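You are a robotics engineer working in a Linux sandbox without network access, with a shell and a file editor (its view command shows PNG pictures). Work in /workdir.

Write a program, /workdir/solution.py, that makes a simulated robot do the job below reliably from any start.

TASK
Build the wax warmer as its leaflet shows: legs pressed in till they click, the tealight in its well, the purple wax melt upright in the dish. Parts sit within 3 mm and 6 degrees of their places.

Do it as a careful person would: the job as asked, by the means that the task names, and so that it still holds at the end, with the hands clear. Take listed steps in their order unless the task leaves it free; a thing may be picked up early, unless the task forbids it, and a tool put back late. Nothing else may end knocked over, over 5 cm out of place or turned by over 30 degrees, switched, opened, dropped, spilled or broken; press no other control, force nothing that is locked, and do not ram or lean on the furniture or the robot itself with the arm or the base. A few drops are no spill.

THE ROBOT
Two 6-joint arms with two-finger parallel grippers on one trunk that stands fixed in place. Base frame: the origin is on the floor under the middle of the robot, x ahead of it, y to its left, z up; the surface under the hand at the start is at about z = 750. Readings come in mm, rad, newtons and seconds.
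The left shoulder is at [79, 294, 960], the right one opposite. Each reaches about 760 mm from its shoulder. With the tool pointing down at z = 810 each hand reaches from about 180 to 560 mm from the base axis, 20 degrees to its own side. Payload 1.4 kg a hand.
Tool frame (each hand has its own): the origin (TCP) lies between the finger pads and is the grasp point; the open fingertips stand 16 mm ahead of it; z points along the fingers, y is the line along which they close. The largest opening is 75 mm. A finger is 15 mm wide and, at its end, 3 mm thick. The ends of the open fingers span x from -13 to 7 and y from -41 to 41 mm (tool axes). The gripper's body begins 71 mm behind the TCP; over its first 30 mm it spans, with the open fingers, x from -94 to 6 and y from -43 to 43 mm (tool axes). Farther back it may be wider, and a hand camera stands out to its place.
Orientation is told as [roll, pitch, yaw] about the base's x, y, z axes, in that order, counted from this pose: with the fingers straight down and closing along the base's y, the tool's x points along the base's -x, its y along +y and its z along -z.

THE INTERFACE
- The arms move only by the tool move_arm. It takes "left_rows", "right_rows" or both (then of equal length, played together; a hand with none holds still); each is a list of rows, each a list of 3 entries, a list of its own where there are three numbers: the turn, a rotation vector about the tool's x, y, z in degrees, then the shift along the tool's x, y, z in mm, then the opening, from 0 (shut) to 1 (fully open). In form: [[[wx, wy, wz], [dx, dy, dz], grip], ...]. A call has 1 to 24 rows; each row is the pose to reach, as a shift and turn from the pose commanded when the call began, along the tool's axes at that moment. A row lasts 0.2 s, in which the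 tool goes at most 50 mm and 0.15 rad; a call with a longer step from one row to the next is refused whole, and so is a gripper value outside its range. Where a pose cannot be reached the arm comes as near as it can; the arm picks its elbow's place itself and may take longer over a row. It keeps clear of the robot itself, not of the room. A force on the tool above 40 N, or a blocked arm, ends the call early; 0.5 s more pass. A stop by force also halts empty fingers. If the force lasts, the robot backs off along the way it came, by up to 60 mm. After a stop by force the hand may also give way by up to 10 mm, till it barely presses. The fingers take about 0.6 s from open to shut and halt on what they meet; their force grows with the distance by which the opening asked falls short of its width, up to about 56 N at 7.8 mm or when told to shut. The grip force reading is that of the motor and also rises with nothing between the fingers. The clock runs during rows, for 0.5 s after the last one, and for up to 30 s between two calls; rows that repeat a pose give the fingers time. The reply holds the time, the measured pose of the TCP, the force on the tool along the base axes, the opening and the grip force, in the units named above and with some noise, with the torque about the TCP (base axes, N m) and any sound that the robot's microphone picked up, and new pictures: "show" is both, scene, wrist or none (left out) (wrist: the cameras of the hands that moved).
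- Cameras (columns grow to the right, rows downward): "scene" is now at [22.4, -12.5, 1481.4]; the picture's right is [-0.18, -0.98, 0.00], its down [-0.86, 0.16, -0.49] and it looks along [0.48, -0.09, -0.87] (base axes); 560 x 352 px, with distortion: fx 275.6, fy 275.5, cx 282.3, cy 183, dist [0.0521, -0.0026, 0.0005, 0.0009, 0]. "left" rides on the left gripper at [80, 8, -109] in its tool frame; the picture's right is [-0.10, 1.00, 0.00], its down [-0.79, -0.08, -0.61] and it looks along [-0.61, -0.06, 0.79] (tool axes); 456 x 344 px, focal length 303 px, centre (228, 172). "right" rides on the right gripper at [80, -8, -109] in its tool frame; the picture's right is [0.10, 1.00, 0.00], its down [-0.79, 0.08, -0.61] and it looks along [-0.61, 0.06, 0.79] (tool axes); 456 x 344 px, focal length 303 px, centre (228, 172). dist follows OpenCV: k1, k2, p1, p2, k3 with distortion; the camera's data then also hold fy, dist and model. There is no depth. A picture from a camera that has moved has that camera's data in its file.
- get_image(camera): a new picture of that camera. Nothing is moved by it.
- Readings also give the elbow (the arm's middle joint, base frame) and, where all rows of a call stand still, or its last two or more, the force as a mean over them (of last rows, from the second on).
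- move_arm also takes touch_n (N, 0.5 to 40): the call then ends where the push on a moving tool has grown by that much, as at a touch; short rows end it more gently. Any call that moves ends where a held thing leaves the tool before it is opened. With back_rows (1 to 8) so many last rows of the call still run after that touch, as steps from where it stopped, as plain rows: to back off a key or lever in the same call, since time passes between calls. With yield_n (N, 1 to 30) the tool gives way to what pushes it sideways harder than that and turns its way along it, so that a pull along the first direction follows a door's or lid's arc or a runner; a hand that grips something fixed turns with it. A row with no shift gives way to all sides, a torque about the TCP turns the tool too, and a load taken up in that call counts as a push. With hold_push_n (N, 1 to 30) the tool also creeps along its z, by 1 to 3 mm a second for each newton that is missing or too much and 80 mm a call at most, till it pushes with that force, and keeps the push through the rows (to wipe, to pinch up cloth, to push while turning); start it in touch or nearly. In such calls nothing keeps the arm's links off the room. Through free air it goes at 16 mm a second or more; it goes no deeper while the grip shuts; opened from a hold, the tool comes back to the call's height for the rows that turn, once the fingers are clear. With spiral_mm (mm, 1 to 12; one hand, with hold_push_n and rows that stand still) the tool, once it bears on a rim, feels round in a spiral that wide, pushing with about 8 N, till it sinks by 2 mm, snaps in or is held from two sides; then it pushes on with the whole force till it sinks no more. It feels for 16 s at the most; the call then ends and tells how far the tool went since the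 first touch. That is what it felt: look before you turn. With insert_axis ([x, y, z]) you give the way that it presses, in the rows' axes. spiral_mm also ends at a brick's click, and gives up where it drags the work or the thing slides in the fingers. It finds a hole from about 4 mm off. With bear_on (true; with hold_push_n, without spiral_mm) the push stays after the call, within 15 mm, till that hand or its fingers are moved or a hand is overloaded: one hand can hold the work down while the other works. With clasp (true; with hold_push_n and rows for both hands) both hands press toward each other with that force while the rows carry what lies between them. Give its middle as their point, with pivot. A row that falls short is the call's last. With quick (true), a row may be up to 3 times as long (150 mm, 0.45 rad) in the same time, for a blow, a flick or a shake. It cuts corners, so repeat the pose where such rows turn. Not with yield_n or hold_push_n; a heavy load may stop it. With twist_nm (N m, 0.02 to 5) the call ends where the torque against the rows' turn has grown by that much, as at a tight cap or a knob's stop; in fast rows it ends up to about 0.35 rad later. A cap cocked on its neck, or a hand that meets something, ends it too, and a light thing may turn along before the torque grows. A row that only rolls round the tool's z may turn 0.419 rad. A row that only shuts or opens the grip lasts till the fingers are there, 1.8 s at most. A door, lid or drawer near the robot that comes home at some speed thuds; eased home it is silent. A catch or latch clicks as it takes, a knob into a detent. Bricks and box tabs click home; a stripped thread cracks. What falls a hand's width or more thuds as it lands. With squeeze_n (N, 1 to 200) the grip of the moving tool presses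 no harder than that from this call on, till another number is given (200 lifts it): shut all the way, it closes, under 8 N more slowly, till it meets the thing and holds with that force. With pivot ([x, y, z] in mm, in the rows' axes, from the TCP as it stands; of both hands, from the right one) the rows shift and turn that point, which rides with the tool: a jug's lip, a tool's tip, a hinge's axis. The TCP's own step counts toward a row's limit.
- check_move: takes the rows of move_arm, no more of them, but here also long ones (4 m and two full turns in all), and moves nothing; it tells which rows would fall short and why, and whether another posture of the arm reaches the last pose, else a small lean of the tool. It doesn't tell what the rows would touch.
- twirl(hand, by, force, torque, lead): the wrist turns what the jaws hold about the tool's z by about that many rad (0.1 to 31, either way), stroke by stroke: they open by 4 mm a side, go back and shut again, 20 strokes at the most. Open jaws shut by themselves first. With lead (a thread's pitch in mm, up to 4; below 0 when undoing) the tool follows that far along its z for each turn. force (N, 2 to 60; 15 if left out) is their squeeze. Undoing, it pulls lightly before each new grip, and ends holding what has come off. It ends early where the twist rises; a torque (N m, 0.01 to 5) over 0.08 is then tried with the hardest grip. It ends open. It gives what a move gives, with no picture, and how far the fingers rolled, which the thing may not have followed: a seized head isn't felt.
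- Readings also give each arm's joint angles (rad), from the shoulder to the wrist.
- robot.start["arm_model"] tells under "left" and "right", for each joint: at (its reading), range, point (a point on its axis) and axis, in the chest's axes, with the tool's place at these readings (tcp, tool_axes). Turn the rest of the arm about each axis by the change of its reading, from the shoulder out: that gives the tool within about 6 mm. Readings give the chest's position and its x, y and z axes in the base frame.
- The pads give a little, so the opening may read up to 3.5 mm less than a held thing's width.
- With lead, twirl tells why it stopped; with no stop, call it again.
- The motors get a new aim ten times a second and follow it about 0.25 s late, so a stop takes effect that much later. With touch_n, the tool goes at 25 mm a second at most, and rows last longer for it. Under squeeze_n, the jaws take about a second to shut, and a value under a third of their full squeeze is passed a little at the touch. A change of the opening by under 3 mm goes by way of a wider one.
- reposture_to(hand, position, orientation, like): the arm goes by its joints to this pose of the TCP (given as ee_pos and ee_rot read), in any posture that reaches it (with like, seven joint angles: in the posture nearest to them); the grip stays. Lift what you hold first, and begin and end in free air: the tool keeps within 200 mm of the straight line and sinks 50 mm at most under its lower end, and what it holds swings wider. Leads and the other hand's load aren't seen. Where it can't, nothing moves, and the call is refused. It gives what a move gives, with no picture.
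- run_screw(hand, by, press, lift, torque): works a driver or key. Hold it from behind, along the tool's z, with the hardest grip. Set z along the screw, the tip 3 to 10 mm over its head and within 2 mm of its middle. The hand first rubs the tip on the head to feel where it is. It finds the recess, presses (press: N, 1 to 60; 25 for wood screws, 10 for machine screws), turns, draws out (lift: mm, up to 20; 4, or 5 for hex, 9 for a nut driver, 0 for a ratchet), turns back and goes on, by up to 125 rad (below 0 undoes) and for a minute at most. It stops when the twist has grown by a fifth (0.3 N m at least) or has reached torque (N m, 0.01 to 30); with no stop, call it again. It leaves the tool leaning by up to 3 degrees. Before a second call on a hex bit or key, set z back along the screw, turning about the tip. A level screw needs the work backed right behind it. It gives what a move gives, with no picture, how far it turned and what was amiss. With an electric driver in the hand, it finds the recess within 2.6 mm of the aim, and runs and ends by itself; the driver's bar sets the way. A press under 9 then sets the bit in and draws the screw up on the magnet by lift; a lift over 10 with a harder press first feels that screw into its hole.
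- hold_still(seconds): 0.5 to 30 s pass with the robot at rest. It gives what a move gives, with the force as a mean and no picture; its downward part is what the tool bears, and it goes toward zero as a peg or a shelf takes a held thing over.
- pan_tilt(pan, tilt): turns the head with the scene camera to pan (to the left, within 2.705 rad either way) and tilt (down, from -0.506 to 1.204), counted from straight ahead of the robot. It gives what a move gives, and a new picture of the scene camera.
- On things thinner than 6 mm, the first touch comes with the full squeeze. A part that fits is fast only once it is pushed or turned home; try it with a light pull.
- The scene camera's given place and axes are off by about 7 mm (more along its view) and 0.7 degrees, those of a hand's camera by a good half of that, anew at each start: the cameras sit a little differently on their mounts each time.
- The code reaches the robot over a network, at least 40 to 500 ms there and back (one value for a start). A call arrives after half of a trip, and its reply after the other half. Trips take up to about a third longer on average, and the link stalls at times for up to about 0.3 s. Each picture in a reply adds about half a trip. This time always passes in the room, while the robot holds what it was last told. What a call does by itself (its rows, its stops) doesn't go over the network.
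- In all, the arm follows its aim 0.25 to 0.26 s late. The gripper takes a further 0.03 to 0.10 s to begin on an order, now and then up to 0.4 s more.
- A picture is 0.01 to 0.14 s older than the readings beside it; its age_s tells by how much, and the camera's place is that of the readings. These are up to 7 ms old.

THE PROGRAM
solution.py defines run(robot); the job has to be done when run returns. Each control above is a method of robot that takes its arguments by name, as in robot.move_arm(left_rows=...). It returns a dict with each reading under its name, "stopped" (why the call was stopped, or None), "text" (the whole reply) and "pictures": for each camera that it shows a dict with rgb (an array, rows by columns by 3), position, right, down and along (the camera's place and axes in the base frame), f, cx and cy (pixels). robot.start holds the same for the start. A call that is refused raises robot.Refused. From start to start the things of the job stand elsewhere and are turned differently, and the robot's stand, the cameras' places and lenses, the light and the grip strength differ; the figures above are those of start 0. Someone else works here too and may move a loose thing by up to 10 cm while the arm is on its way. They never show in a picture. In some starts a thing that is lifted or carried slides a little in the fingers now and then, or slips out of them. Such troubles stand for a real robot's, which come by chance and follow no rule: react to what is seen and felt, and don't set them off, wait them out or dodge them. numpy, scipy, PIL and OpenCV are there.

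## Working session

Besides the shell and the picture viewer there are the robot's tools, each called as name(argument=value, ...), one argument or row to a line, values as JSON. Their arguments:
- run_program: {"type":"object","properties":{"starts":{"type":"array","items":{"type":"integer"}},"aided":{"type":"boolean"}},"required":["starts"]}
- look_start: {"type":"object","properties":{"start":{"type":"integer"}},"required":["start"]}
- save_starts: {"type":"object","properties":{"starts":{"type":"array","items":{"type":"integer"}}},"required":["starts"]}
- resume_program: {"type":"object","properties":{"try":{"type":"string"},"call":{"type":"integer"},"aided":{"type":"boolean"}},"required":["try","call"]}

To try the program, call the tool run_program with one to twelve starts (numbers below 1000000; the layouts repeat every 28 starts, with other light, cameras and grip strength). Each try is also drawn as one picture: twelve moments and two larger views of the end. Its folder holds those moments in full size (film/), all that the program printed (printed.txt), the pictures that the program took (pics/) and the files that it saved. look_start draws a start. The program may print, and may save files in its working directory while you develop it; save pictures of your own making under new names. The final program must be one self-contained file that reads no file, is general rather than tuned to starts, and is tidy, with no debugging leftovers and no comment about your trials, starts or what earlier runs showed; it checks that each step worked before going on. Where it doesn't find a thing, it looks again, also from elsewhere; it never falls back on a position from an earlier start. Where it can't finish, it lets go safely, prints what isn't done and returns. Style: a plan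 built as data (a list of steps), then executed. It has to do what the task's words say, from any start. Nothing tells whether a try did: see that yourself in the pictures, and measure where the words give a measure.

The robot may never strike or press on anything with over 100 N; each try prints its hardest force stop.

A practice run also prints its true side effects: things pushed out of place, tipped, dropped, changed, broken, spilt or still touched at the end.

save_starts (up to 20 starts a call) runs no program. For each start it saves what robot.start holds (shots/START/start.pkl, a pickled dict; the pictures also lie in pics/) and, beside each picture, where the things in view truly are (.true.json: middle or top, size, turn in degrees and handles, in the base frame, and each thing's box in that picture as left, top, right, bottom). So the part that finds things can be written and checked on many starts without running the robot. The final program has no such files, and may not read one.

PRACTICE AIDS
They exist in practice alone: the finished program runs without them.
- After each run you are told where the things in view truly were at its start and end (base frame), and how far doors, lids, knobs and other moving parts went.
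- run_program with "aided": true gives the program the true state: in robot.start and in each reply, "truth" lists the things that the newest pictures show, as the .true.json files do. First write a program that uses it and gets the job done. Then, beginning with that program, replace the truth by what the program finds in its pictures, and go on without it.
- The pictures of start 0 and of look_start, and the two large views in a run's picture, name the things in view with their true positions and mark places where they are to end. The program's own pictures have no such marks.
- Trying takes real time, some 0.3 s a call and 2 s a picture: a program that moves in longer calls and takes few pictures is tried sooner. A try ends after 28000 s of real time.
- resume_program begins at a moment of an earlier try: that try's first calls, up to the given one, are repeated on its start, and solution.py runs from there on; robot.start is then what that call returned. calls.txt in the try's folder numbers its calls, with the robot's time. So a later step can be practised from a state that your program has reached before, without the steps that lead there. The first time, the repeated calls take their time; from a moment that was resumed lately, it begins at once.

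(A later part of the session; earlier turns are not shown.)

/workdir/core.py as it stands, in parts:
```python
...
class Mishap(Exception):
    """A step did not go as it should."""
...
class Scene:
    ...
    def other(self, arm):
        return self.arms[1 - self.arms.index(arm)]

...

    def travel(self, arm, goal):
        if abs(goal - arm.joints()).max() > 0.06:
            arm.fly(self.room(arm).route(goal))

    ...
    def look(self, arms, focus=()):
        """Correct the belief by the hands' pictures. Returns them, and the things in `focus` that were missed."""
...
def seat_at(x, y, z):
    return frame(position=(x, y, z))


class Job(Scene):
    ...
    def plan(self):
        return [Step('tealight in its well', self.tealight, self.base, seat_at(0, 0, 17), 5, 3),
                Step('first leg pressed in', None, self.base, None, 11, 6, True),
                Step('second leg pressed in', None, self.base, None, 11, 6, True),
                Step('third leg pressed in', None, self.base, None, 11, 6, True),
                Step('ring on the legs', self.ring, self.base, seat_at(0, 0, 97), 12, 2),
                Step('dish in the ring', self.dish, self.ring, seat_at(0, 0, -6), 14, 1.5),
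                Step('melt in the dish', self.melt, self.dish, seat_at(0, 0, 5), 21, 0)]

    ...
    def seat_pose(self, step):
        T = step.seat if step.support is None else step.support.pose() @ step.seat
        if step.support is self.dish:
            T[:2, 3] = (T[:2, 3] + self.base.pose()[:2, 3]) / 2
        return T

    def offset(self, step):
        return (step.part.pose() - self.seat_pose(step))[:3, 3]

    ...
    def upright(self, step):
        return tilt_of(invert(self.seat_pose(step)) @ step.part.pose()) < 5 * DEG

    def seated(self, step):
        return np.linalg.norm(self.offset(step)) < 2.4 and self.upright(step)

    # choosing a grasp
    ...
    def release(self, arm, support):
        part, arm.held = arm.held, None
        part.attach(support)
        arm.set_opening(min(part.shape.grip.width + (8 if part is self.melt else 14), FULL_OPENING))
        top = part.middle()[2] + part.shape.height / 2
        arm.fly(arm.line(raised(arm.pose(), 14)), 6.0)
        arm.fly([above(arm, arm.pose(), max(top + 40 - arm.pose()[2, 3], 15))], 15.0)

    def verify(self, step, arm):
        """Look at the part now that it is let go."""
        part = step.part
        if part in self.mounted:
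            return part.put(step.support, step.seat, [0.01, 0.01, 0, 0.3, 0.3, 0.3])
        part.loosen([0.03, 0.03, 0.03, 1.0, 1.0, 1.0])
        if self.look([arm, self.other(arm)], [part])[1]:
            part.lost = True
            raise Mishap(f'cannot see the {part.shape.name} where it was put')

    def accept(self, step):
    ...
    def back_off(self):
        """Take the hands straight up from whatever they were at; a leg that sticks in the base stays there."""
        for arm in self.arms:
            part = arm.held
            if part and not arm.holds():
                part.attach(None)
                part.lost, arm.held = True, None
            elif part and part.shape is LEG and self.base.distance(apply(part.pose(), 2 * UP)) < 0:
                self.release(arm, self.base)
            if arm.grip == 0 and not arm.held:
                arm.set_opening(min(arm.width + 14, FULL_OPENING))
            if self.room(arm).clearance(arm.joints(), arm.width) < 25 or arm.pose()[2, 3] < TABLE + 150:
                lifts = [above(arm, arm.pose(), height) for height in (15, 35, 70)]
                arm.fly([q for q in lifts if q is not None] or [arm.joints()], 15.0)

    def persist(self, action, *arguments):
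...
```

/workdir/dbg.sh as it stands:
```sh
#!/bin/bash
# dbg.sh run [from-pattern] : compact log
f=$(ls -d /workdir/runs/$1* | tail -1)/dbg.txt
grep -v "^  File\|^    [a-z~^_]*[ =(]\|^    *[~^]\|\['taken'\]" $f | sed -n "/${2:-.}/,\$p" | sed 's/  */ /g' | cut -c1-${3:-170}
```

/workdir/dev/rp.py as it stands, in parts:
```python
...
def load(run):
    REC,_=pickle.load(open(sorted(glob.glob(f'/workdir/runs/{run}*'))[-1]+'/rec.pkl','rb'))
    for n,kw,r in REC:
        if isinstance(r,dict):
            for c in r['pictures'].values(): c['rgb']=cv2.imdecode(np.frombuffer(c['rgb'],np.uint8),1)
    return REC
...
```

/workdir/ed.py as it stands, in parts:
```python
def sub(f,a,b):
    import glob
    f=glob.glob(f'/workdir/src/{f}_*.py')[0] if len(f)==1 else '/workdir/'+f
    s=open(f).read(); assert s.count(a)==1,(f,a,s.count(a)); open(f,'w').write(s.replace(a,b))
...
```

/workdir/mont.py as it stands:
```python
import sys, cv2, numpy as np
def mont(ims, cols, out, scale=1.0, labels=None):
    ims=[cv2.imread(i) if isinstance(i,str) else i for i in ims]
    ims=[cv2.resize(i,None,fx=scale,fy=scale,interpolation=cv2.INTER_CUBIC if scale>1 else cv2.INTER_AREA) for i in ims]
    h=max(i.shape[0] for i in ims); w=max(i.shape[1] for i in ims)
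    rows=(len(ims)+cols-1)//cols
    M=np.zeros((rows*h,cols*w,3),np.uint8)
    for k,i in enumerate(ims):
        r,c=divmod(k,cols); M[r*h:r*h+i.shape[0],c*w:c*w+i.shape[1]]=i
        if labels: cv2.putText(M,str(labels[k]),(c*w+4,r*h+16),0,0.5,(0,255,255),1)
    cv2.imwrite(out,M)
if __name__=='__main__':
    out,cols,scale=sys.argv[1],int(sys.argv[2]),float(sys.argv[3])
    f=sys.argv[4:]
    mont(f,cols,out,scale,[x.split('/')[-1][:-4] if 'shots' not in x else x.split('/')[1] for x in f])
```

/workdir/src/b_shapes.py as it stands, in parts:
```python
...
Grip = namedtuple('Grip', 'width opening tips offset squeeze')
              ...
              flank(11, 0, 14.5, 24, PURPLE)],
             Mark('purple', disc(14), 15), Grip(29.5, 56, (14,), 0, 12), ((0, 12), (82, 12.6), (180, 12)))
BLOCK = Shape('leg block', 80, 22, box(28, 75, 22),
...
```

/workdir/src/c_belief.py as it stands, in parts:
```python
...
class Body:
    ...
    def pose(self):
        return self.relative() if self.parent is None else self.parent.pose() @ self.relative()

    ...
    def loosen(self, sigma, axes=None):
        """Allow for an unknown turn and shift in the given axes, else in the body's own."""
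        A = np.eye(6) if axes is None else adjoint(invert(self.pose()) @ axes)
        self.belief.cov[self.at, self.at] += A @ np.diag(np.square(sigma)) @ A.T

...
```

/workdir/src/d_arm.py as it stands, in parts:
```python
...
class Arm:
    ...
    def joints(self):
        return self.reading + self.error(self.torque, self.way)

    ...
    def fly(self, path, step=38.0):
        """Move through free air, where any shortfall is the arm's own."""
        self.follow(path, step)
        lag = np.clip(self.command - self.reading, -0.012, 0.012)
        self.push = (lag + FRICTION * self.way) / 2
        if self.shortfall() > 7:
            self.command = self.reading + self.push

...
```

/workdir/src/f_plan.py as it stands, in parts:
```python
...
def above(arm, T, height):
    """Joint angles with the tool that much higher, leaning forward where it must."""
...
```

```bash
cd /workdir && ./dbg.sh 021_start4 | grep -v "^ #\|^ pic" | head -220
```

```text
survey cpu 1
calibrate cpu 8
survey cpu 20
GRASP tealight in its well left pitch 25 h 24 head -60 q [1.1 1. 1.3 0.5 1.6 0.1] to [496.6 -37.9 766.7] cpu 29
pick cpu 29
place cpu 32
MISHAP the left arm was stopped in row 5 (left hand): the held thing left the tool; the commanded pose is now the measured one
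back_off cpu 32
survey cpu 32
find cpu 33
identify at [ 301. -176. 766.] 0
 WEIGH tealight merit 5.3 middle [ 299.8 -173.7 758.2] tilt 0 dir 20 on None cpu 42
GRASP tealight in its well left pitch 25 h 24 head -60 q [1.1 1. 1.3 0.5 1.6 0.1] to [496.3 -35.6 766.6] cpu 50
pick cpu 50
place cpu 53
 = off [-0.3 -1.8 41.8] tilt 0.5 in hand [ 6.2 0.1 24.9] -24.9
 = off [ 0.4 0.8 24.3] tilt 0.3 in hand [ 6. 0. 25.2] -24.4
 = off [0.7 0.1 8.4] tilt 0.2 in hand [ 5.9 0. 25.4] -24.3
 = off [0.3 0.6 0.2] tilt 0.5 in hand [ 6.2 0. 25.6] -24.0
release cpu 60
 = off [0. 0.8 0.3] tilt 0.5
survey cpu 61
GRASP first leg pressed in right pitch 35 h 61 head 62 q [ 0.7 1. 1. 0.5 1.4 -0.3] to [530. -11.4 760.6] cpu 76
pick cpu 76
place cpu 82
 = off [ 5.7 4.7 32.4] tilt 4.3 in hand [30.2 -0.3 71.1] -30.4
 = off [-1.7 -3.1 37.4] tilt 0.9 in hand [30.7 -0.2 68.8] -29.4
 = off [-0.4 -0.4 14.1] tilt 0.8 in hand [31. -0.1 68. ] -30.2
release cpu 89
survey cpu 89
GRASP second leg pressed in left pitch 35 h 61 head 72 q [0.5 0.9 1.2 1.2 2.2 1.8] to [501.5 -75.3 760.6] cpu 103
pick cpu 103
place cpu 106
 = off [ 1.3 0. 47.1] tilt 0.6 in hand [29.5 0.2 55.4] -34.0
 = off [-4.4 2.3 27.4] tilt 1.1 in hand [29.7 0.2 54.9] -33.9
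 = off [ 0. -0.6 15. ] tilt 0.7 in hand [29.8 0.2 56.5] -33.1
release cpu 113
survey cpu 113
GRASP third leg pressed in left pitch 25 h 61 head -8 q [0.2 0.5 1.9 0.3 1.6 0.1] to [459.8 -16.5 760.5] cpu 132
pick cpu 132
place cpu 136
 = off [-0.3 -0.8 49.7] tilt 0.4 in hand [21.1 0.3 57.4] -24.2
 = off [-1.3 3. 29.7] tilt 0.5 in hand [21.3 0.2 57.2] -24.1
 = off [ 0.4 -0.5 14.5] tilt 0.1 in hand [21. 0.1 57.3] -24.0
release cpu 144
survey cpu 144
GRASP ring on the legs left pitch 25 h 18 head -66 q [ 0.5 0.2 2.5 0.1 1.3 -0.6] to [497.1 -33.2 846.5] cpu 171
pick cpu 171
place cpu 176
 = off [-3.1 -0.5 50.1] tilt 0.8 yaw 0.4 in hand [ 1.7 -37.2 18.3] -24.5
 = off [-5. 2. 25.7] tilt 1.2 yaw -0.2 in hand [ 1.7 -37.2 18.3] -24.4
 = off [ 0.4 0.5 14.1] tilt 0.4 yaw 0.3 in hand [ 1.6 -37.3 18.5] -24.4
 = off [ 0.9 -0.3 0.6] tilt 0.1 yaw -0.3 in hand [ 1.6 -37.3 18.6] -24.6
release cpu 185
 = off [ 1.3 -0.2 0.1] tilt 0.1 yaw -1.2
survey cpu 187
GRASP dish in the ring right pitch 25 h 32 head 40 q [ 0.7 0.3 2.3 0. 1.6 -0. ] to [497.7 -33.7 840.5] cpu 198
pick cpu 198
place cpu 206
MISHAP the right arm was stopped in row 5 (right hand): the held thing left the tool; the commanded pose is now the measured one
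back_off cpu 206
survey cpu 206
find cpu 207
identify at [313. -89. 768.] 0
 WEIGH dish merit 8.1 middle [309.5 -87.8 763.4] tilt 0 dir -73 on None cpu 220
GRASP dish in the ring right pitch 25 h 32 head 40 q [0.7 0.3 2.4 0. 1.6 0. ] to [498.1 -34.3 840.3] cpu 233
pick cpu 233
place cpu 239
 = off [-1.7 -1.9 49.4] tilt 1.5 in hand [ 9.2 -0.1 29.7] -26.1
 = off [ 0.8 -1. 32.4] tilt 0.3 in hand [ 9.4 -0.1 29.6] -26.2
 = off [-0.7 0.5 16.8] tilt 0.3 in hand [ 9.6 -0.1 29.5] -26.5
 = off [-0.9 -0.6 16.1] tilt 0.4 in hand [ 9.7 -0.1 29.5] -26.7
 = off [-0.6 -0.2 17.2] tilt 0.1 in hand [ 9.7 -0.1 29.4] -26.6
 = off [ 1.4 -0.1 1.4] tilt 0.5 in hand [ 9.6 -0.1 29.6] -26.4
release cpu 256
 = off [1.5 0.3 0.5] tilt 1.0
survey cpu 257
GRASP melt in the dish right pitch 25 h 31 head 0 q [ 0.1 0.1 2.6 -0.1 1.6 0. ] to [497.5 -34.1 845.6] cpu 266
pick cpu 266
place cpu 268
 = off [ 2.8 3.3 62.2] tilt 0.6 in hand [ 7.4 0. 30.7] -24.9
 = off [-0.8 0.8 42.6] tilt 0.5 in hand [ 7.8 0. 30. ] -24.8
 = off [ 0.6 -0.5 24. ] tilt 0.3 in hand [ 7.9 -0.1 30.2] -24.7
 = off [-0.5 -0.1 23.4] tilt 0.3 in hand [ 7.9 -0.2 30.1] -24.7
 = off [ 3. 0.1 -1.1] tilt 2.6 in hand [ 5.7 -0.3 32. ] -22.2
release cpu 277
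 = off [ 0.8 -0.4 -0.6] tilt 2.2
back_off cpu 278
END leaflet [ 501.4 -347.5 750. ] 1 tilt 0.0
END base [496.2 -34.1 749.3] -54 tilt 0.1
END leg block [479.8 156.1 749.9] 12 tilt 0.1
END ring [497.3 -34.6 846.7] 65 tilt 0.1
END dish [498.5 -34.6 841. ] -5 tilt 0.3
END tealight [496.2 -33.3 766.4] 26 tilt 0.1
END melt [498.2 -34.8 846. ] 24 tilt 0.3
END leg [529.4 -10.2 760.9] -54 tilt 1.6
END leg [500.6 -75.2 760.8] -54 tilt 0.4
END leg [458.6 -16.9 761.4] -54 tilt 0.8
END ring rest [276.6 132.1 750. ] 24 tilt 0.0
```

```bash
cd /workdir && ./dbg.sh 021_start5 | grep -v "^ #\|^ pic" | head -150; cat runs/021_start5/printed.txt; ls runs/021_start5
```

```text
survey cpu 1
calibrate cpu 8
survey cpu 18
GRASP tealight in its well right pitch 25 h 24 head 30 q [ 0.5 0.4 2.3 0. 1.6 -0. ] to [475.6 -89.4 766.9] cpu 27
pick cpu 27
place cpu 30
 = off [ 0.9 -3.2 43. ] tilt 0.3 in hand [ 5.1 0.1 24.5] -24.4
 = off [-2.1 0.1 22.8] tilt 0.3 in hand [ 4.9 0.1 24.6] -24.2
 = off [ 0.1 -0.5 8.1] tilt 0.0 in hand [ 5. 0.1 24.6] -24.4
 = off [-0. -0.8 0.3] tilt 0.1 in hand [ 5.1 0.1 24.5] -24.4
release cpu 38
 = off [ 0.2 -0.5 0. ] tilt 0.6
survey cpu 39
GRASP first leg pressed in right pitch 30 h 61 head 68 q [ 0.7 0.9 1.2 0.6 1.3 -0.4] to [ 513.6 -104.1 761. ] cpu 52
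pick cpu 52
place cpu 56
 = off [-2.5 -1.5 46.9] tilt 0.4 in hand [23.1 -0.1 55.4] -29.6
 = off [-3.3 -3.5 28.5] tilt 0.7 in hand [23.2 -0.1 55.3] -29.8
 = off [-0. 0.6 14.3] tilt 0.4 in hand [23.1 -0.1 55. ] -29.7
release cpu 64
survey cpu 64
GRASP second leg pressed in right pitch 35 h 61 head 58 q [ 0.8 0.9 1.1 0.5 1.4 -0.2] to [470.1 -48.7 760.9] cpu 82
pick cpu 82
place cpu 86
 = off [-2. -2.2 49. ] tilt 0.4 in hand [28.2 0.3 52.8] -35.0
 = off [-3.1 -3.5 28.5] tilt 0.6 in hand [28.3 0.1 52.4] -35.0
 = off [-2.2 0.9 13.8] tilt 0.1 in hand [28.3 0. 52.4] -34.8
 = off [-0.3 -0.6 14.6] tilt 0.3 in hand [28.2 -0. 52.3] -34.7
release cpu 96
survey cpu 96
GRASP third leg pressed in left pitch 30 h 61 head -22 q [ 0.3 0.5 1.9 0.2 1.5 -0.1] to [ 443. -114.7 761. ] cpu 108
pick cpu 108
place cpu 111
 = off [-1.5 0.8 46.8] tilt 0.2 in hand [23.4 0.1 55. ] -29.2
 = off [-2.6 0.7 29.5] tilt 0.4 in hand [23.5 0.1 54.6] -28.4
 = off [ 0.6 -0.6 12.8] tilt 0.2 in hand [23.3 0.1 54.8] -28.3
 = off [ 0.5 0.4 15. ] tilt 0.5 in hand [23. 0.2 54.9] -27.9
release cpu 121
survey cpu 121
GRASP ring on the legs right pitch 25 h 18 head 62 q [ 1. 0.8 1.5 0.4 1.5 -0.1] to [475.3 -88.6 846.9] cpu 141
pick cpu 141
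place cpu 147
 = off [-3.3 0.2 49.4] tilt 0.6 yaw -0.5 in hand [ 1.3 -37. 17.5] -24.3
 = off [-3.4 -1.5 29. ] tilt 0.7 yaw 0.0 in hand [ 1.3 -37. 17.4] -24.3
 = off [ 1.3 -1.2 16.9] tilt 0.3 yaw 0.2 in hand [ 1.2 -37. 17.5] -24.3
 = off [-0.4 0.1 14. ] tilt 0.1 yaw -0.1 in hand [ 1.2 -37. 17.5] -24.3
 = off [ 1.1 -0.5 0.9] tilt 0.2 yaw -0.3 in hand [ 1.2 -37. 17.5] -24.4
release cpu 156
 = off [ 1. -0.4 0.9] tilt 0.2 yaw -0.1
survey cpu 158
GRASP dish in the ring right pitch 25 h 32 head 0 q [-0. 0.2 2.5 -0. 1.6 -0. ] to [476.5 -89. 840.8] cpu 166
pick cpu 166
place cpu 170
 = off [ 1.4 2.6 50.7] tilt 2.1 in hand [ 8.1 -0.1 32.8] -22.2
 = off [ 0.5 -1.9 33.1] tilt 0.1 in hand [ 8.2 -0.1 32.5] -22.1
 = off [ 0.4 0. 16.7] tilt 0.2 in hand [ 8.3 -0.1 32.6] -22.3
 = off [ 0. -0.4 0.4] tilt 0.3 in hand [ 8.2 -0.1 32.6] -22.2
release cpu 181
 = off [ 0.3 -0.1 0.4] tilt 0.7
survey cpu 183
GRASP melt in the dish left pitch 35 h 31 head -30 q [ 0.4 0.9 1.5 0.2 1.5 -0.1] to [476.4 -88.7 846.3] cpu 189
pick cpu 189
place cpu 193
 = off [-2.5 -0.2 57.9] tilt 0.9 in hand [ 8.8 0.2 25.8] -33.5
 = off [-1.7 -0.8 40.8] tilt 0.2 in hand [ 8.6 0.1 26.1] -33.4
 = off [-1.4 0.6 24.3] tilt 0.1 in hand [ 8.7 0.1 25.9] -33.4
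 = off [-0.3 0.5 22.7] tilt 0.2 in hand [ 8.8 0.1 25.9] -33.5
 = off [-0.5 1.5 -0.1] tilt 0.2 in hand [ 8.8 0. 25.8] -33.3
release cpu 202
 = off [-0.9 1.8 -0.6] tilt 1.3
back_off cpu 204
END leaflet [ 531.2 -393.5 750. ] 0 tilt 0.1
END base [475.2 -87.6 749.7] 8 tilt 0.0
END leg block [471.3 111.7 750.3] -2 tilt 0.1
END ring [476.2 -88.2 847.2] 8 tilt 0.1
END dish [476.1 -88.5 841.6] 28 tilt 0.1
END tealight [475.4 -88.4 766.8] -2 tilt 0.1
END melt [474.7 -86.2 846.6] -12 tilt 0.1
END leg [ 513.4 -102.9 761.3] 8 tilt 0.2
END leg [469.5 -47. 761.6] 8 tilt 0.5
END leg [ 442.9 -112.8 761.4] 8 tilt 0.8
END ring rest [362.5 100. 750.4] 42 tilt 0.1
calls.txt
dbg.txt
film
film.png
pics
printed.txt
rec.pkl
solution.py
```

```bash
cd /workdir && ./dbg.sh 021_start5 "GRASP dish" | head -150
```

```text
GRASP dish in the ring right pitch 25 h 32 head 0 q [-0. 0.2 2.5 -0. 1.6 -0. ] to [476.5 -89. 840.8] cpu 166
pick cpu 166
 #307 r n2 p [ 185.7 -526.4 1054.1] F [1 0 0] w 75.1 
 #308 r n14 p [ 364.6 -311.3 866. ] F [0 0 0] w 75.1 
 pic #310 r dish(114 99 d0.6)
 #311 r n4 p [ 361.7 -310.2 810.7] F [0 0 0] w 75.1 
 pic #313 r dish(178 95 d1.0)
 #314 r n3 p [ 362.5 -315.7 800. ] F [0 0 0] w 75.1 
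 #315 r n5 p [ 365.4 -315.7 799.5] F [-2 1 0] w 75.1 
 #316 r n4 p [ 362.2 -313.2 799. ] F [-1 0 0] w 75.1 
 #317 r n4 p [ 363.9 -314.3 799.9] F [-1 0 0] w 75.1 
 pic #319 r dish(181 89 d0.5)
 #320 r n5 p [ 363.3 -312.1 780. ] F [0 0 1] w 75.1 
 pic #322 r dish(177 87 d0.4)
 #323 r n2 p [ 362.9 -312.1 778.5] F [0 0 1] w 56.3 
place cpu 170
 #324 r n5 p [ 363.2 -311.6 810.8] F [ 0 -1 -1] w 56.3 
 #325 r n20 p [475.2 -94.3 924.5] F [-1 -1 -1] w 55.5 
 pic #327 r dish(158 96 d3.2)
 = off [ 1.4 2.6 50.7] tilt 2.1 in hand [ 8.1 -0.1 32.8] -22.2
 #328 r n3 p [475.6 -98.9 906.8] F [-2 0 0] w 55.5 
 #329 l n2 p [ 200.4 534.5 1058.8] F [1 1 1] w 74.5 
 #330 l n24 p [ 368.6 23.6 1050.2] F [1 1 1] w 74.5 
 #331 l n4 p [362.9 29.2 973.4] F [ 1 -1 2] w 74.5 
 pic #333 r base(20 100 d1.2) dish(158 95 d0.1)
 pic #334 l base(57 95 d2.4) dish(72 56 d1.2)
 = off [ 0.5 -1.9 33.1] tilt 0.1 in hand [ 8.2 -0.1 32.5] -22.1
 #335 r n2 p [473.5 -97.6 896.6] F [-2 -1 -1] w 55.5 
 #336 r n4 p [475.7 -97.1 890.7] F [ 2 0 -1] w 55.5 
 pic #338 r base(14 100 d0.3) dish(158 98 d0.1)
 pic #339 l base(58 95 d0.3) dish(68 60 d0.4)
 = off [ 0.4 0. 16.7] tilt 0.2 in hand [ 8.3 -0.1 32.6] -22.3
 #340 r n9 p [474.5 -97.4 874.3] F [-1 0 2] w 55.5 
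 #341 r n1 p [474.3 -97.3 874. ] F [-1 0 2] w 55.5 
 #342 r n1 p [474.2 -96.6 874.6] F [-1 0 -1] w 55.5 
 pic #344 r base(20 100 d0.5) dish(158 97 d0.1)
 pic #345 l base(58 95 d0.2) dish(68 92 d0.1)
 = off [ 0. -0.4 0.4] tilt 0.3 in hand [ 8.2 -0.1 32.6] -22.2
release cpu 181
 #346 r n2 p [475.1 -97.4 874. ] F [ 0 -1 -1] w 71.5 
 #347 r n6 p [477.1 -97. 893.1] F [-1 0 0] w 71.5 
 #348 r n2 p [476.1 -97.7 907.6] F [0 1 0] w 71.5 
 pic #350 r dish(176 100 d0.8)
 pic #351 l dish(94 100 d0.3)
 = off [ 0.3 -0.1 0.4] tilt 0.7
survey cpu 183
 #352 l n6 p [ 267.7 126.4 1061. ] F [-1 0 1] w 74.5 
 #353 l n21 p [ 202.4 532.7 1056.1] F [ 0 0 -1] w 74.5 
 #354 r n10 p [ 294.5 -188.7 1055.5] F [ 0 -1 0] w 71.5 
 #355 r n18 p [ 184.6 -526. 1055.4] F [ 1 1 -2] w 71.5 
 pic #356 s base(21 95 d0.0) leg b(16 94 d0.0) [purple 0.99]
GRASP melt in the dish left pitch 35 h 31 head -30 q [ 0.4 0.9 1.5 0.2 1.5 -0.1] to [476.4 -88.7 846.3] cpu 189
pick cpu 189
 #357 l n2 p [ 201.8 533. 1056.1] F [0 0 0] w 55.8 
 #358 l n24 p [473.4 91.9 960.8] F [0 0 0] w 55.8 
 #359 l n6 p [549.5 49.9 875.2] F [0 0 0] w 55.8 
 pic #361 l melt(17 100 d1.8)
 #362 l n5 p [550.3 50.3 817.6] F [1 0 0] w 55.8 
 pic #364 l melt(59 90 d2.6)
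 #365 l n3 p [550.1 54.7 805.7] F [-2 0 0] w 55.8 
 #366 l n6 p [551.3 53.5 808.4] F [0 0 0] w 55.8 
 pic #368 l melt(63 90 d1.8)
 #369 l n6 p [550.8 53.2 784.3] F [-1 0 1] w 55.8 
 pic #371 l melt(67 87 d1.8)
 #372 l n2 p [550.5 54. 782.8] F [0 0 0] w 28.4 
place cpu 193
 #373 l n5 p [551.4 53.9 814.1] F [ 0 -1 -1] w 28.4 
 #374 l n12 p [ 465.1 -102.9 939.8] F [ 2 -1 1] w 28.4 
 pic #376 l melt(68 84 d1.1)
 = off [-2.5 -0.2 57.9] tilt 0.9 in hand [ 8.8 0.2 25.8] -33.5
 #377 l n3 p [ 467.2 -102.9 921.9] F [0 0 0] w 28.4 
 #378 r n2 p [ 184.8 -527.2 1056.2] F [0 0 0] w 74.6 
 #379 r n22 p [ 365.5 -203.1 1063.7] F [-1 0 0] w 74.6 
 pic #381 l melt(68 88 d0.1)
 pic #382 r base(41 100 d1.0) melt(14 92 d0.2)
 = off [-1.7 -0.8 40.8] tilt 0.2 in hand [ 8.6 0.1 26.1] -33.4
 #383 l n2 p [ 469.4 -102.6 909.6] F [0 0 0] w 28.4 
 #384 l n5 p [471.3 -99.1 907.2] F [1 0 1] w 28.4 
 #385 l n5 p [469.7 -98.7 902.1] F [-3 3 -1] w 28.4 
 #386 l n7 p [ 471.2 -101.9 905.2] F [ 2 -2 0] w 28.4 
 #387 l n7 p [ 468.3 -100.7 904.9] F [ 0 0 -1] w 28.4 
 pic #389 l melt(67 85 d0.1)
 pic #390 r base(41 100 d0.4) melt(13 100 d0.4)
 = off [-1.4 0.6 24.3] tilt 0.1 in hand [ 8.7 0.1 25.9] -33.4
 #391 l n5 p [ 470.7 -101.5 906.5] F [0 0 1] w 28.4 
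 #392 l n7 p [ 469.9 -101.5 903.7] F [-2 1 -1] w 28.4 
 #393 l n7 p [ 469.1 -100.8 904.1] F [-1 1 0] w 28.4 
 #394 l n7 p [ 469.5 -100.6 903.9] F [ 0 -1 0] w 28.4 
 pic #396 l melt(67 90 d0.1)
 pic #397 r base(41 100 d0.2) melt(13 100 d0.3)
 = off [-0.3 0.5 22.7] tilt 0.2 in hand [ 8.8 0.1 25.9] -33.5
 #398 l n11 p [ 469.7 -100.7 881.9] F [0 0 0] w 28.4 
 #399 l n1 p [ 469.4 -100. 880.9] F [ 0 -1 0] w 28.4 
 #400 l n1 p [ 469.4 -100. 880.7] F [1 0 0] w 28.4 
 pic #402 l base(13 92 d0.4) melt(39 95 d0.1)
 pic #403 r base(41 100 d0.2) melt(6 40 d0.1)
 = off [-0.5 1.5 -0.1] tilt 0.2 in hand [ 8.8 0. 25.8] -33.3
release cpu 202
 #404 l n2 p [ 469.8 -100.4 880.5] F [ 0 -1 2] w 36.3 
 #405 l n6 p [ 470.8 -100.1 900. ] F [-2 1 0] w 36.8 
 #406 l n2 p [470.4 -98.8 916.4] F [-2 1 0] w 36.8 
 pic #408 l melt(57 74 d1.4)
 pic #409 r melt(23 60 d1.2)
 = off [-0.9 1.8 -0.6] tilt 1.3
back_off cpu 204
 #410 l n7 p [469.5 -97. 986.2] F [-2 2 -1] w 36.8 
 #411 l n12 p [ 254.8 111.1 1059.5] F [ 2 -2 2] w 36.8 
 #412 l n22 p [ 200. 535. 1055.8] F [1 0 0] w 36.8 
 #413 r n6 p [ 309.9 -225.8 1057.2] F [1 0 1] w 74.6 
 #414 r n16 p [ 184.9 -528.6 1052.3] F [ 0 0 -1] w 74.6 
END leaflet [ 531.2 -393.5 750. ] 0 tilt 0.1
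END base [475.2 -87.6 749.7] 8 tilt 0.0
END leg block [471.3 111.7 750.3] -2 tilt 0.1
END ring [476.2 -88.2 847.2] 8 tilt 0.1
END dish [476.1 -88.5 841.6] 28 tilt 0.1
END tealight [475.4 -88.4 766.8] -2 tilt 0.1
END melt [474.7 -86.2 846.6] -12 tilt 0.1
END leg [ 513.4 -102.9 761.3] 8 tilt 0.2
END leg [469.5 -47. 761.6] 8 tilt 0.5
END leg [ 442.9 -112.8 761.4] 8 tilt 0.8
END ring rest [362.5 100. 750.4] 42 tilt 0.1
```

```bash
cd /workdir && ./dbg.sh 021_start4 "GRASP melt" | head -70; cat runs/021_start4/printed.txt; tail -5 runs/021_start4/calls.txt | cut -c1-300
```

```text
GRASP melt in the dish right pitch 25 h 31 head 0 q [ 0.1 0.1 2.6 -0.1 1.6 0. ] to [497.5 -34.1 845.6] cpu 266
pick cpu 266
 #416 r n2 p [ 182.5 -528.9 1050.9] F [ 0 0 -1] w 57.0 lag [ 8 15 -26 14 12 3]
 #417 r n13 p [ 323.3 -293. 863.8] F [0 0 1] w 56.0 
 pic #419 r melt(45 100 d1.1)
 #420 r n4 p [ 320.6 -294.2 808.2] F [0 0 1] w 56.0 
 pic #422 r melt(59 100 d1.4)
 #423 r n2 p [ 320.1 -298. 796.9] F [0 0 1] w 56.0 
 pic #425 r melt(61 98 d0.4)
 #426 r n5 p [ 320.8 -295.8 778. ] F [ 0 -1 -1] w 56.0 
 pic #428 r melt(66 89 d0.8)
 #429 r n2 p [ 319.1 -296.4 776.8] F [-1 0 0] w 28.8 
place cpu 268
 #430 r n5 p [ 321.1 -297.1 811.2] F [ 1 1 -2] w 28.8 
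 #431 r n24 p [496.9 -43. 937.2] F [0 0 1] w 28.8 
 pic #433 r melt(68 94 d1.2)
 = off [ 2.8 3.3 62.2] tilt 0.6 in hand [ 7.4 0. 30.7] -24.9
 #434 r n2 p [494.2 -45.1 917.6] F [0 0 0] w 28.8 
 #435 l n2 p [ 200.1 529.6 1058.1] F [-1 0 1] w 74.7 
 #436 l n24 p [427.1 155.6 999.3] F [0 0 0] w 74.7 
 #437 l n4 p [398.5 89.3 972.9] F [-1 0 0] w 74.7 
 pic #439 r melt(68 96 d0.4)
 pic #440 l base(53 94 d1.1) melt(22 100 d1.2)
 = off [-0.8 0.8 42.6] tilt 0.5 in hand [ 7.8 0. 30. ] -24.8
 #441 r n3 p [496.8 -49.8 905.2] F [-2 -2 0] w 28.8 
 #442 r n5 p [496.7 -46.5 899.3] F [-2 0 0] w 28.8 
 #443 r n4 p [495.5 -46.8 898.9] F [0 0 0] w 28.8 
 pic #445 r melt(69 90 d0.3)
 pic #446 l base(53 94 d0.1) melt(22 100 d0.4)
 = off [ 0.6 -0.5 24. ] tilt 0.3 in hand [ 7.9 -0.1 30.2] -24.7
 #447 r n6 p [494.9 -47.1 898.6] F [1 1 0] w 28.8 
 #448 r n6 p [495.7 -46.9 899. ] F [-1 0 0] w 28.8 
 #449 r n6 p [494.7 -46.3 898.3] F [-1 0 1] w 28.8 
 pic #451 r melt(70 90 d0.1)
 pic #452 l base(55 93 d0.6) melt(22 95 d0.2)
 = off [-0.5 -0.1 23.4] tilt 0.3 in hand [ 7.9 -0.2 30.1] -24.7
 #453 r n11 p [495.3 -47.5 875.2] F [1 0 0] w 28.8 
 #454 r n1 p [495.6 -47.1 874.9] F [1 0 1] w 28.8 
 #455 r n1 p [495.1 -47.2 874.8] F [ 1 -1 -1] w 28.8 
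 pic #457 r base(12 100 d0.2) melt(46 86 d2.9)
 pic #458 l base(55 93 d0.3) melt(8 33 d2.9)
 = off [ 3. 0.1 -1.1] tilt 2.6 in hand [ 5.7 -0.3 32. ] -22.2
release cpu 277
 #459 r n2 p [495.1 -47.5 874.5] F [0 0 0] w 37.6 
 #460 r n6 p [496.1 -47.6 889.6] F [-3 -1 -1] w 37.7 
 #461 r n2 p [496.9 -47.3 909.7] F [0 0 0] w 37.7 
 pic #463 r melt(59 88 d2.0)
 pic #464 l melt(27 65 d2.1)
 = off [ 0.8 -0.4 -0.6] tilt 2.2
back_off cpu 278
 #465 l n8 p [ 296.9 175.2 1061.1] F [ 0 0 -1] w 74.7 
 #466 l n18 p [ 201.5 529.5 1057.9] F [0 0 0] w 74.7 
 #467 r n13 p [ 283.3 -173.2 1054.1] F [ 0 0 -1] w 37.7 
 #468 r n19 p [ 183.3 -527.3 1051. ] F [0 0 0] w 37.7 lag [ 5 16 -26 11 13 3]
END leaflet [ 501.4 -347.5 750. ] 1 tilt 0.0
END base [496.2 -34.1 749.3] -54 tilt 0.1
END leg block [479.8 156.1 749.9] 12 tilt 0.1
END ring [497.3 -34.6 846.7] 65 tilt 0.1
END dish [498.5 -34.6 841. ] -5 tilt 0.3
END tealight [496.2 -33.3 766.4] 26 tilt 0.1
END melt [498.2 -34.8 846. ] 24 tilt 0.3
END leg [529.4 -10.2 760.9] -54 tilt 1.6
END leg [500.6 -75.2 760.8] -54 tilt 0.4
END leg [458.6 -16.9 761.4] -54 tilt 0.8
END ring rest [276.6 132.1 750. ] 24 tilt 0.0
the left arm was stopped in row 5 (left hand): the held thing left the tool; the commanded pose is now the measured one; trying again
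the right arm was stopped in row 5 (right hand): the held thing left the tool; the commanded pose is now the measured one; trying again
464 1066.1 s get_image
465 1069.7 s move_arm
466 1074.2 s move_arm
467 1077.9 s move_arm
468 1082.6 s move_arm
```

```bash
cd /workdir && cat dev/rp.py; cat show.py; python3 - <<'E'
import pickle
REC,N=pickle.load(open('runs/021_start5/rec.pkl','rb'))
for i in (356,402,408,409):
    r=REC[i][2]
    print(i,[ (t) for t in r.get('truth',[])])
E
```

```text
# replay helpers
import sys,pickle,glob,cv2,numpy as np
sys.path.insert(0,'/workdir')
from core import *
np.set_printoptions(suppress=True,precision=2,linewidth=200)
def load(run):
    REC,_=pickle.load(open(sorted(glob.glob(f'/workdir/runs/{run}*'))[-1]+'/rec.pkl','rb'))
    for n,kw,r in REC:
        if isinstance(r,dict):
            for c in r['pictures'].values(): c['rgb']=cv2.imdecode(np.frombuffer(c['rgb'],np.uint8),1)
    return REC
class Fake:
    Refused=RuntimeError
    def __init__(s,REC): s.start=REC[0][2]
def at(job,r):
    job.link.reply=r
    for a in job.arms: a.take_reading()
# usage: show.py run scale cols n1 n2 ... [raw]   draws the fitted points on recorded pictures
import sys,pickle,glob,cv2,numpy as np
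from mont import mont
run=sorted(glob.glob(f'/workdir/runs/{sys.argv[1]}*'))[-1]; k=float(sys.argv[2]); cols=int(sys.argv[3])
REC,NOTES=pickle.load(open(run+'/rec.pkl','rb')); ims=[]; raw='raw' in sys.argv; lab=[]
for a in sys.argv[4:]:
    if a=='raw': continue
    n,*crop=a.split(':'); n=int(n); r=REC[n][2]; c=list(r['pictures'].values())[0]
    im=cv2.imdecode(np.frombuffer(c['rgb'],np.uint8),1)[...,::-1].copy()
    if 'dist' in c:
        K=np.array([[c['f'],0,c['cx']],[0,c['fy'],c['cy']],[0,0,1]]); im=cv2.undistort(im,K,np.array(c['dist']))
    im=cv2.resize(im,None,fx=k,fy=k,interpolation=cv2.INTER_CUBIC)
    for m,name,marks in NOTES:
        if m==n and not raw:
            for px,good,ok in marks:
                for p,g in zip(px,good): cv2.circle(im,tuple((p*k).astype(int)),1,((0,255,0) if g else (0,0,255)) if ok else (255,0,255),-1)
    if crop: x0,y0,x1,y1=[int(int(v)*k) for v in crop[0].split(',')]; im=im[y0:y1,x0:x1]
    elif 'dist' not in c: im=im[:int(275*k)]
    ims.append(im); lab.append(n)
mont(ims,cols,'/workdir/v/a.png',1,lab)
356 [{'name': 'warmer base', 'centre': [477.0, -95.0, 761.0], 'size': [110.0, 110.0, 22.0], 'yaw': -113.0, 'tilt': 0, 'foot_top_z': [750.0, 772.0]}, {'name': 'beeswax tealight', 'centre': [477.0, -96.0, 775.0], 'size': [38.0, 38.0, 16.0], 'yaw': 102.0, 'tilt': 0, 'foot_top_z': [767.0, 783.0]}, {'name': 'dish ring', 'centre': [478.0, -95.0, 851.0], 'size': [102.0, 102.0, 8.0], 'yaw': -113.0, 'tilt': 0, 'foot_top_z': [847.0, 855.0]}, {'name': 'warmer dish', 'centre': [478.0, -96.0, 854.0], 'size': [58.0, 58.0, 26.0], 'yaw': 42.0, 'tilt': 0, 'foot_top_z': [841.0, 867.0]}, {'name': 'wax melt', 'centre': [554.0, 58.0, 762.0], 'size': [30.0, 30.0, 24.0], 'yaw': 133.0, 'tilt': 0, 'foot_top_z': [750.0, 774.0]}, {'name': 'warmer leg',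 'centre': [444.0, -120.0, 810.0], 'size': [12.0, 12.0, 98.0], 'yaw': 56.0, 'tilt': 1, 'foot_top_z': [761.0, 859.0]}, {'name': 'warmer leg', 'centre': [472.0, -54.0, 810.0], 'size': [12.0, 12.0, 98.0], 'yaw': 57.0, 'tilt': 0, 'foot_top_z': [761.0, 859.0]}, {'name': 'warmer leg', 'centre': [515.0, -111.0, 810.0], 'size': [12.0, 12.0, 98.0], 'yaw': 26.0, 'tilt': 0, 'foot_top_z': [761.0, 859.0]}, {'name': 'wick pin', 'centre': [229.0, 471.0, 807.0], 'size': [12.0, 12.0, 98.0], 'yaw': 90.0, 'tilt': 1, 'foot_top_z': [758.0, 856.0]}, {'name': 'pin block', 'centre': [230.0, 470.0, 767.0], 'size': [56.0, 56.0, 34.0], 'yaw': -90.0, 'tilt': 0, 'foot_top_z': [750.0, 784.0]}, {'name': 'ball mould leaflet', 'centre': [438.0, 610.0, 883.0], 'size': [420.0, 193.0, 265.0], 'yaw': -90.0, 'tilt': 0, 'foot_top_z': [750.0, 1015.0]}, {'name': 'wax warmer leaflet', 'centre': [525.0, -405.0, 883.0], 'size': [420.0, 193.0, 265.0], 'yaw': -91.0, 'tilt': 0, 'foot_top_z': [750.0, 1015.0]}, {'name': 'mould tube', 'centre': [318.0, -877.0, 809.0], 'size': [22.0, 21.0, 96.0], 'yaw': 90.0, 'tilt': 0, 'foot_top_z': [761.0, 857.0]}]
402 [{'name': 'warmer base', 'centre': [477.0, -95.0, 761.0], 'size': [110.0, 110.0, 22.0], 'yaw': -113.0, 'tilt': 0, 'foot_top_z': [750.0, 772.0]}, {'name': 'beeswax tealight', 'centre': [477.0, -96.0, 775.0], 'size': [38.0, 38.0, 16.0], 'yaw': 102.0, 'tilt': 0, 'foot_top_z': [767.0, 783.0]}, {'name': 'dish ring', 'centre': [478.0, -95.0, 851.0], 'size': [102.0, 102.0, 8.0], 'yaw': -113.0, 'tilt': 0, 'foot_top_z': [847.0, 855.0]}, {'name': 'warmer dish', 'centre': [478.0, -96.0, 854.0], 'size': [58.0, 58.0, 26.0], 'yaw': 42.0, 'tilt': 0, 'foot_top_z': [841.0, 867.0]}, {'name': 'wax melt', 'centre': [476.0, -94.0, 859.0], 'size': [30.0, 30.0, 24.0], 'yaw': 122.0, 'tilt': 1,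 'foot_top_z': [846.0, 871.0]}, {'name': 'warmer leg', 'centre': [444.0, -120.0, 810.0], 'size': [12.0, 12.0, 98.0], 'yaw': 56.0, 'tilt': 1, 'foot_top_z': [761.0, 859.0]}, {'name': 'warmer leg', 'centre': [472.0, -54.0, 810.0], 'size': [12.0, 12.0, 98.0], 'yaw': 57.0, 'tilt': 0, 'foot_top_z': [761.0, 859.0]}, {'name': 'warmer leg', 'centre': [515.0, -111.0, 810.0], 'size': [12.0, 12.0, 98.0], 'yaw': 26.0, 'tilt': 0, 'foot_top_z': [761.0, 859.0]}, {'name': 'leg block', 'centre': [475.0, 104.0, 761.0], 'size': [150.0, 56.0, 22.0], 'yaw': -92.0, 'tilt': 0, 'foot_top_z': [750.0, 772.0]}, {'name': 'ring rest', 'centre': [368.0, 94.0, 757.0], 'size': [64.0, 100.0, 14.0], 'yaw': -99.0, 'tilt': 0, 'foot_top_z': [750.0, 764.0]}, {'name': 'wax warmer leaflet', 'centre': [525.0, -405.0, 883.0], 'size': [420.0, 193.0, 265.0], 'yaw': -91.0, 'tilt': 0, 'foot_top_z': [750.0, 1015.0]}]
408 [{'name': 'warmer base', 'centre': [477.0, -95.0, 761.0], 'size': [110.0, 110.0, 22.0], 'yaw': -113.0, 'tilt': 0, 'foot_top_z': [750.0, 772.0]}, {'name': 'beeswax tealight', 'centre': [477.0, -96.0, 775.0], 'size': [38.0, 38.0, 16.0], 'yaw': 102.0, 'tilt': 0, 'foot_top_z': [767.0, 783.0]}, {'name': 'dish ring', 'centre': [478.0, -95.0, 851.0], 'size': [102.0, 102.0, 8.0], 'yaw': -113.0, 'tilt': 0, 'foot_top_z': [847.0, 855.0]}, {'name': 'warmer dish', 'centre': [478.0, -94.0, 854.0], 'size': [58.0, 58.0, 26.0], 'yaw': 41.0, 'tilt': 0, 'foot_top_z': [841.0, 867.0]}, {'name': 'wax melt', 'centre': [477.0, -92.0, 858.0], 'size': [30.0, 30.0, 24.0], 'yaw': 120.0, 'tilt': 0, 'foot_top_z': [846.0, 870.0]}, {'name': 'warmer leg', 'centre': [444.0, -120.0, 810.0], 'size': [12.0, 12.0, 98.0], 'yaw': 56.0, 'tilt': 0, 'foot_top_z': [761.0, 859.0]}, {'name': 'warmer leg', 'centre': [472.0, -54.0, 810.0], 'size':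 [12.0, 12.0, 98.0], 'yaw': 57.0, 'tilt': 0, 'foot_top_z': [761.0, 859.0]}, {'name': 'warmer leg', 'centre': [515.0, -111.0, 810.0], 'size': [12.0, 12.0, 98.0], 'yaw': 26.0, 'tilt': 0, 'foot_top_z': [761.0, 859.0]}, {'name': 'leg block', 'centre': [475.0, 104.0, 761.0], 'size': [150.0, 56.0, 22.0], 'yaw': -92.0, 'tilt': 0, 'foot_top_z': [750.0, 772.0]}, {'name': 'ring rest', 'centre': [368.0, 94.0, 757.0], 'size': [64.0, 100.0, 14.0], 'yaw': -99.0, 'tilt': 0, 'foot_top_z': [750.0, 764.0]}, {'name': 'wax warmer leaflet', 'centre': [525.0, -405.0, 883.0], 'size': [420.0, 193.0, 265.0], 'yaw': -91.0, 'tilt': 0, 'foot_top_z': [750.0, 1015.0]}]
409 [{'name': 'warmer base', 'centre': [477.0, -95.0, 761.0], 'size': [110.0, 110.0, 22.0], 'yaw': -113.0, 'tilt': 0, 'foot_top_z': [750.0, 772.0]}, {'name': 'beeswax tealight', 'centre': [477.0, -96.0, 775.0], 'size': [38.0, 38.0, 16.0], 'yaw': 102.0, 'tilt': 0, 'foot_top_z': [767.0, 783.0]}, {'name': 'dish ring', 'centre': [478.0, -95.0, 851.0], 'size': [102.0, 102.0, 8.0], 'yaw': -113.0, 'tilt': 0, 'foot_top_z': [847.0, 855.0]}, {'name': 'warmer dish', 'centre': [478.0, -94.0, 854.0], 'size': [58.0, 58.0, 26.0], 'yaw': 41.0, 'tilt': 0, 'foot_top_z': [841.0, 867.0]}, {'name': 'wax melt', 'centre': [477.0, -92.0, 858.0], 'size': [30.0, 30.0, 24.0], 'yaw': 120.0, 'tilt': 0, 'foot_top_z': [846.0, 870.0]}, {'name': 'warmer leg', 'centre': [444.0, -120.0, 810.0], 'size': [12.0, 12.0, 98.0], 'yaw': 56.0, 'tilt': 0, 'foot_top_z': [761.0, 859.0]}, {'name': 'warmer leg', 'centre': [472.0, -54.0, 810.0], 'size': [12.0, 12.0, 98.0], 'yaw': 57.0, 'tilt': 0, 'foot_top_z': [761.0, 859.0]}, {'name': 'warmer leg', 'centre': [515.0, -111.0, 810.0], 'size': [12.0, 12.0, 98.0], 'yaw': 26.0, 'tilt': 0, 'foot_top_z': [761.0, 859.0]}, {'name': 'leg block',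 'centre': [475.0, 104.0, 761.0], 'size': [150.0, 56.0, 22.0], 'yaw': -92.0, 'tilt': 0, 'foot_top_z': [750.0, 772.0]}, {'name': 'ring rest', 'centre': [368.0, 94.0, 757.0], 'size': [64.0, 100.0, 14.0], 'yaw': -99.0, 'tilt': 0, 'foot_top_z': [750.0, 764.0]}, {'name': 'wax warmer leaflet', 'centre': [525.0, -405.0, 883.0], 'size': [420.0, 193.0, 265.0], 'yaw': -91.0, 'tilt': 0, 'foot_top_z': [750.0, 1015.0]}]
```

```bash
cd /workdir && cat ed.py mk.sh && python3 - <<'E'
from ed import *
sub('h',"seat_at(0, 0, 5), 21, 0)]","seat_at(0, 0, 5), 3, 0)]")
sub('b',"Grip(29.5, 56, (14,), 0, 12)","Grip(29.5, 56, (15,), 0, 12)")
sub('h',"""        if step.support is self.dish:
            T[:2, 3]""","""        if step.support in (self.ring, self.dish):
            T[:2, 3]""")
sub('h',"""        return np.linalg.norm(self.offset(step)) < 2.4 and self.upright(step)
""","""        place = step.part.pose()[:3, 3]
        off_axis = max(np.linalg.norm((place - thing.pose()[:3, 3])[:2]) for thing in (step.support, self.base))
        return off_axis < 2.3 and abs(self.offset(step)[2]) < 2.3 and self.upright(step)
""")
sub('h',"""(8 if part is self.melt else 14)""","""(5 if part is self.melt else 14)""")
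sub('h',"""        arm.fly([above(arm, arm.pose(), max(top + 40 - arm.pose()[2, 3], 15))], 15.0)
""","""        self.rise(arm, max(top + 40 - arm.pose()[2, 3], 15))
""")
sub('h',"""                lifts = [above(arm, arm.pose(), height) for height in (15, 35, 70)]
                arm.fly([q for q in lifts if q is not None] or [arm.joints()], 15.0)
""","""                self.rise(arm, 70)
""")
sub('g',"""    def travel(self, arm, goal):
""","""    def rise(self, arm, height):
        \"\"\"Take a hand straight up, as far as it goes.\"\"\"
        lifts = [above(arm, arm.pose(), share * height) for share in (0.25, 0.5, 1)]
        arm.fly([q for q in lifts if q is not None] or [arm.joints()], 15.0)

    def travel(self, arm, goal):
        if goal is None:
            raise Mishap(f'the {arm.side} hand cannot reach that far')
""")
sub('h',"""        part.loosen([0.03, 0.03, 0.03, 1.0, 1.0, 1.0])
        if self.look([arm, self.other(arm)], [part])[1]:
""","""        part.loosen([0.03, 0.03, 0.03, 1.0, 1.0, 1.0])
        if step.support in (self.ring, self.dish):
            step.support.loosen([0, 0, 0, 0.8, 0.8, 0])
        if self.look([arm, self.other(arm)], [part])[1]:
""")
E
./mk.sh
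```

```text
def sub(f,a,b):
    import glob
    f=glob.glob(f'/workdir/src/{f}_*.py')[0] if len(f)==1 else '/workdir/'+f
    s=open(f).read(); assert s.count(a)==1,(f,a,s.count(a)); open(f,'w').write(s.replace(a,b))
def span(f,a,b,new):
    """replace from the start of a up to the start of b"""
    import glob
    f=glob.glob(f'/workdir/src/{f}_*.py')[0] if len(f)==1 else '/workdir/'+f
    s=open(f).read(); assert s.count(a)==1,(f,a,s.count(a)); i=s.index(a); j=s.index(b,i+len(a)) if b else len(s)
    open(f,'w').write(s[:i]+new+s[j:])
#!/bin/bash
cd /workdir; cat src/[a-h]_*.py > core.py; cat core.py dev/tail.py > solution.py; python3 -c "import ast;ast.parse(open('solution.py').read())"
```

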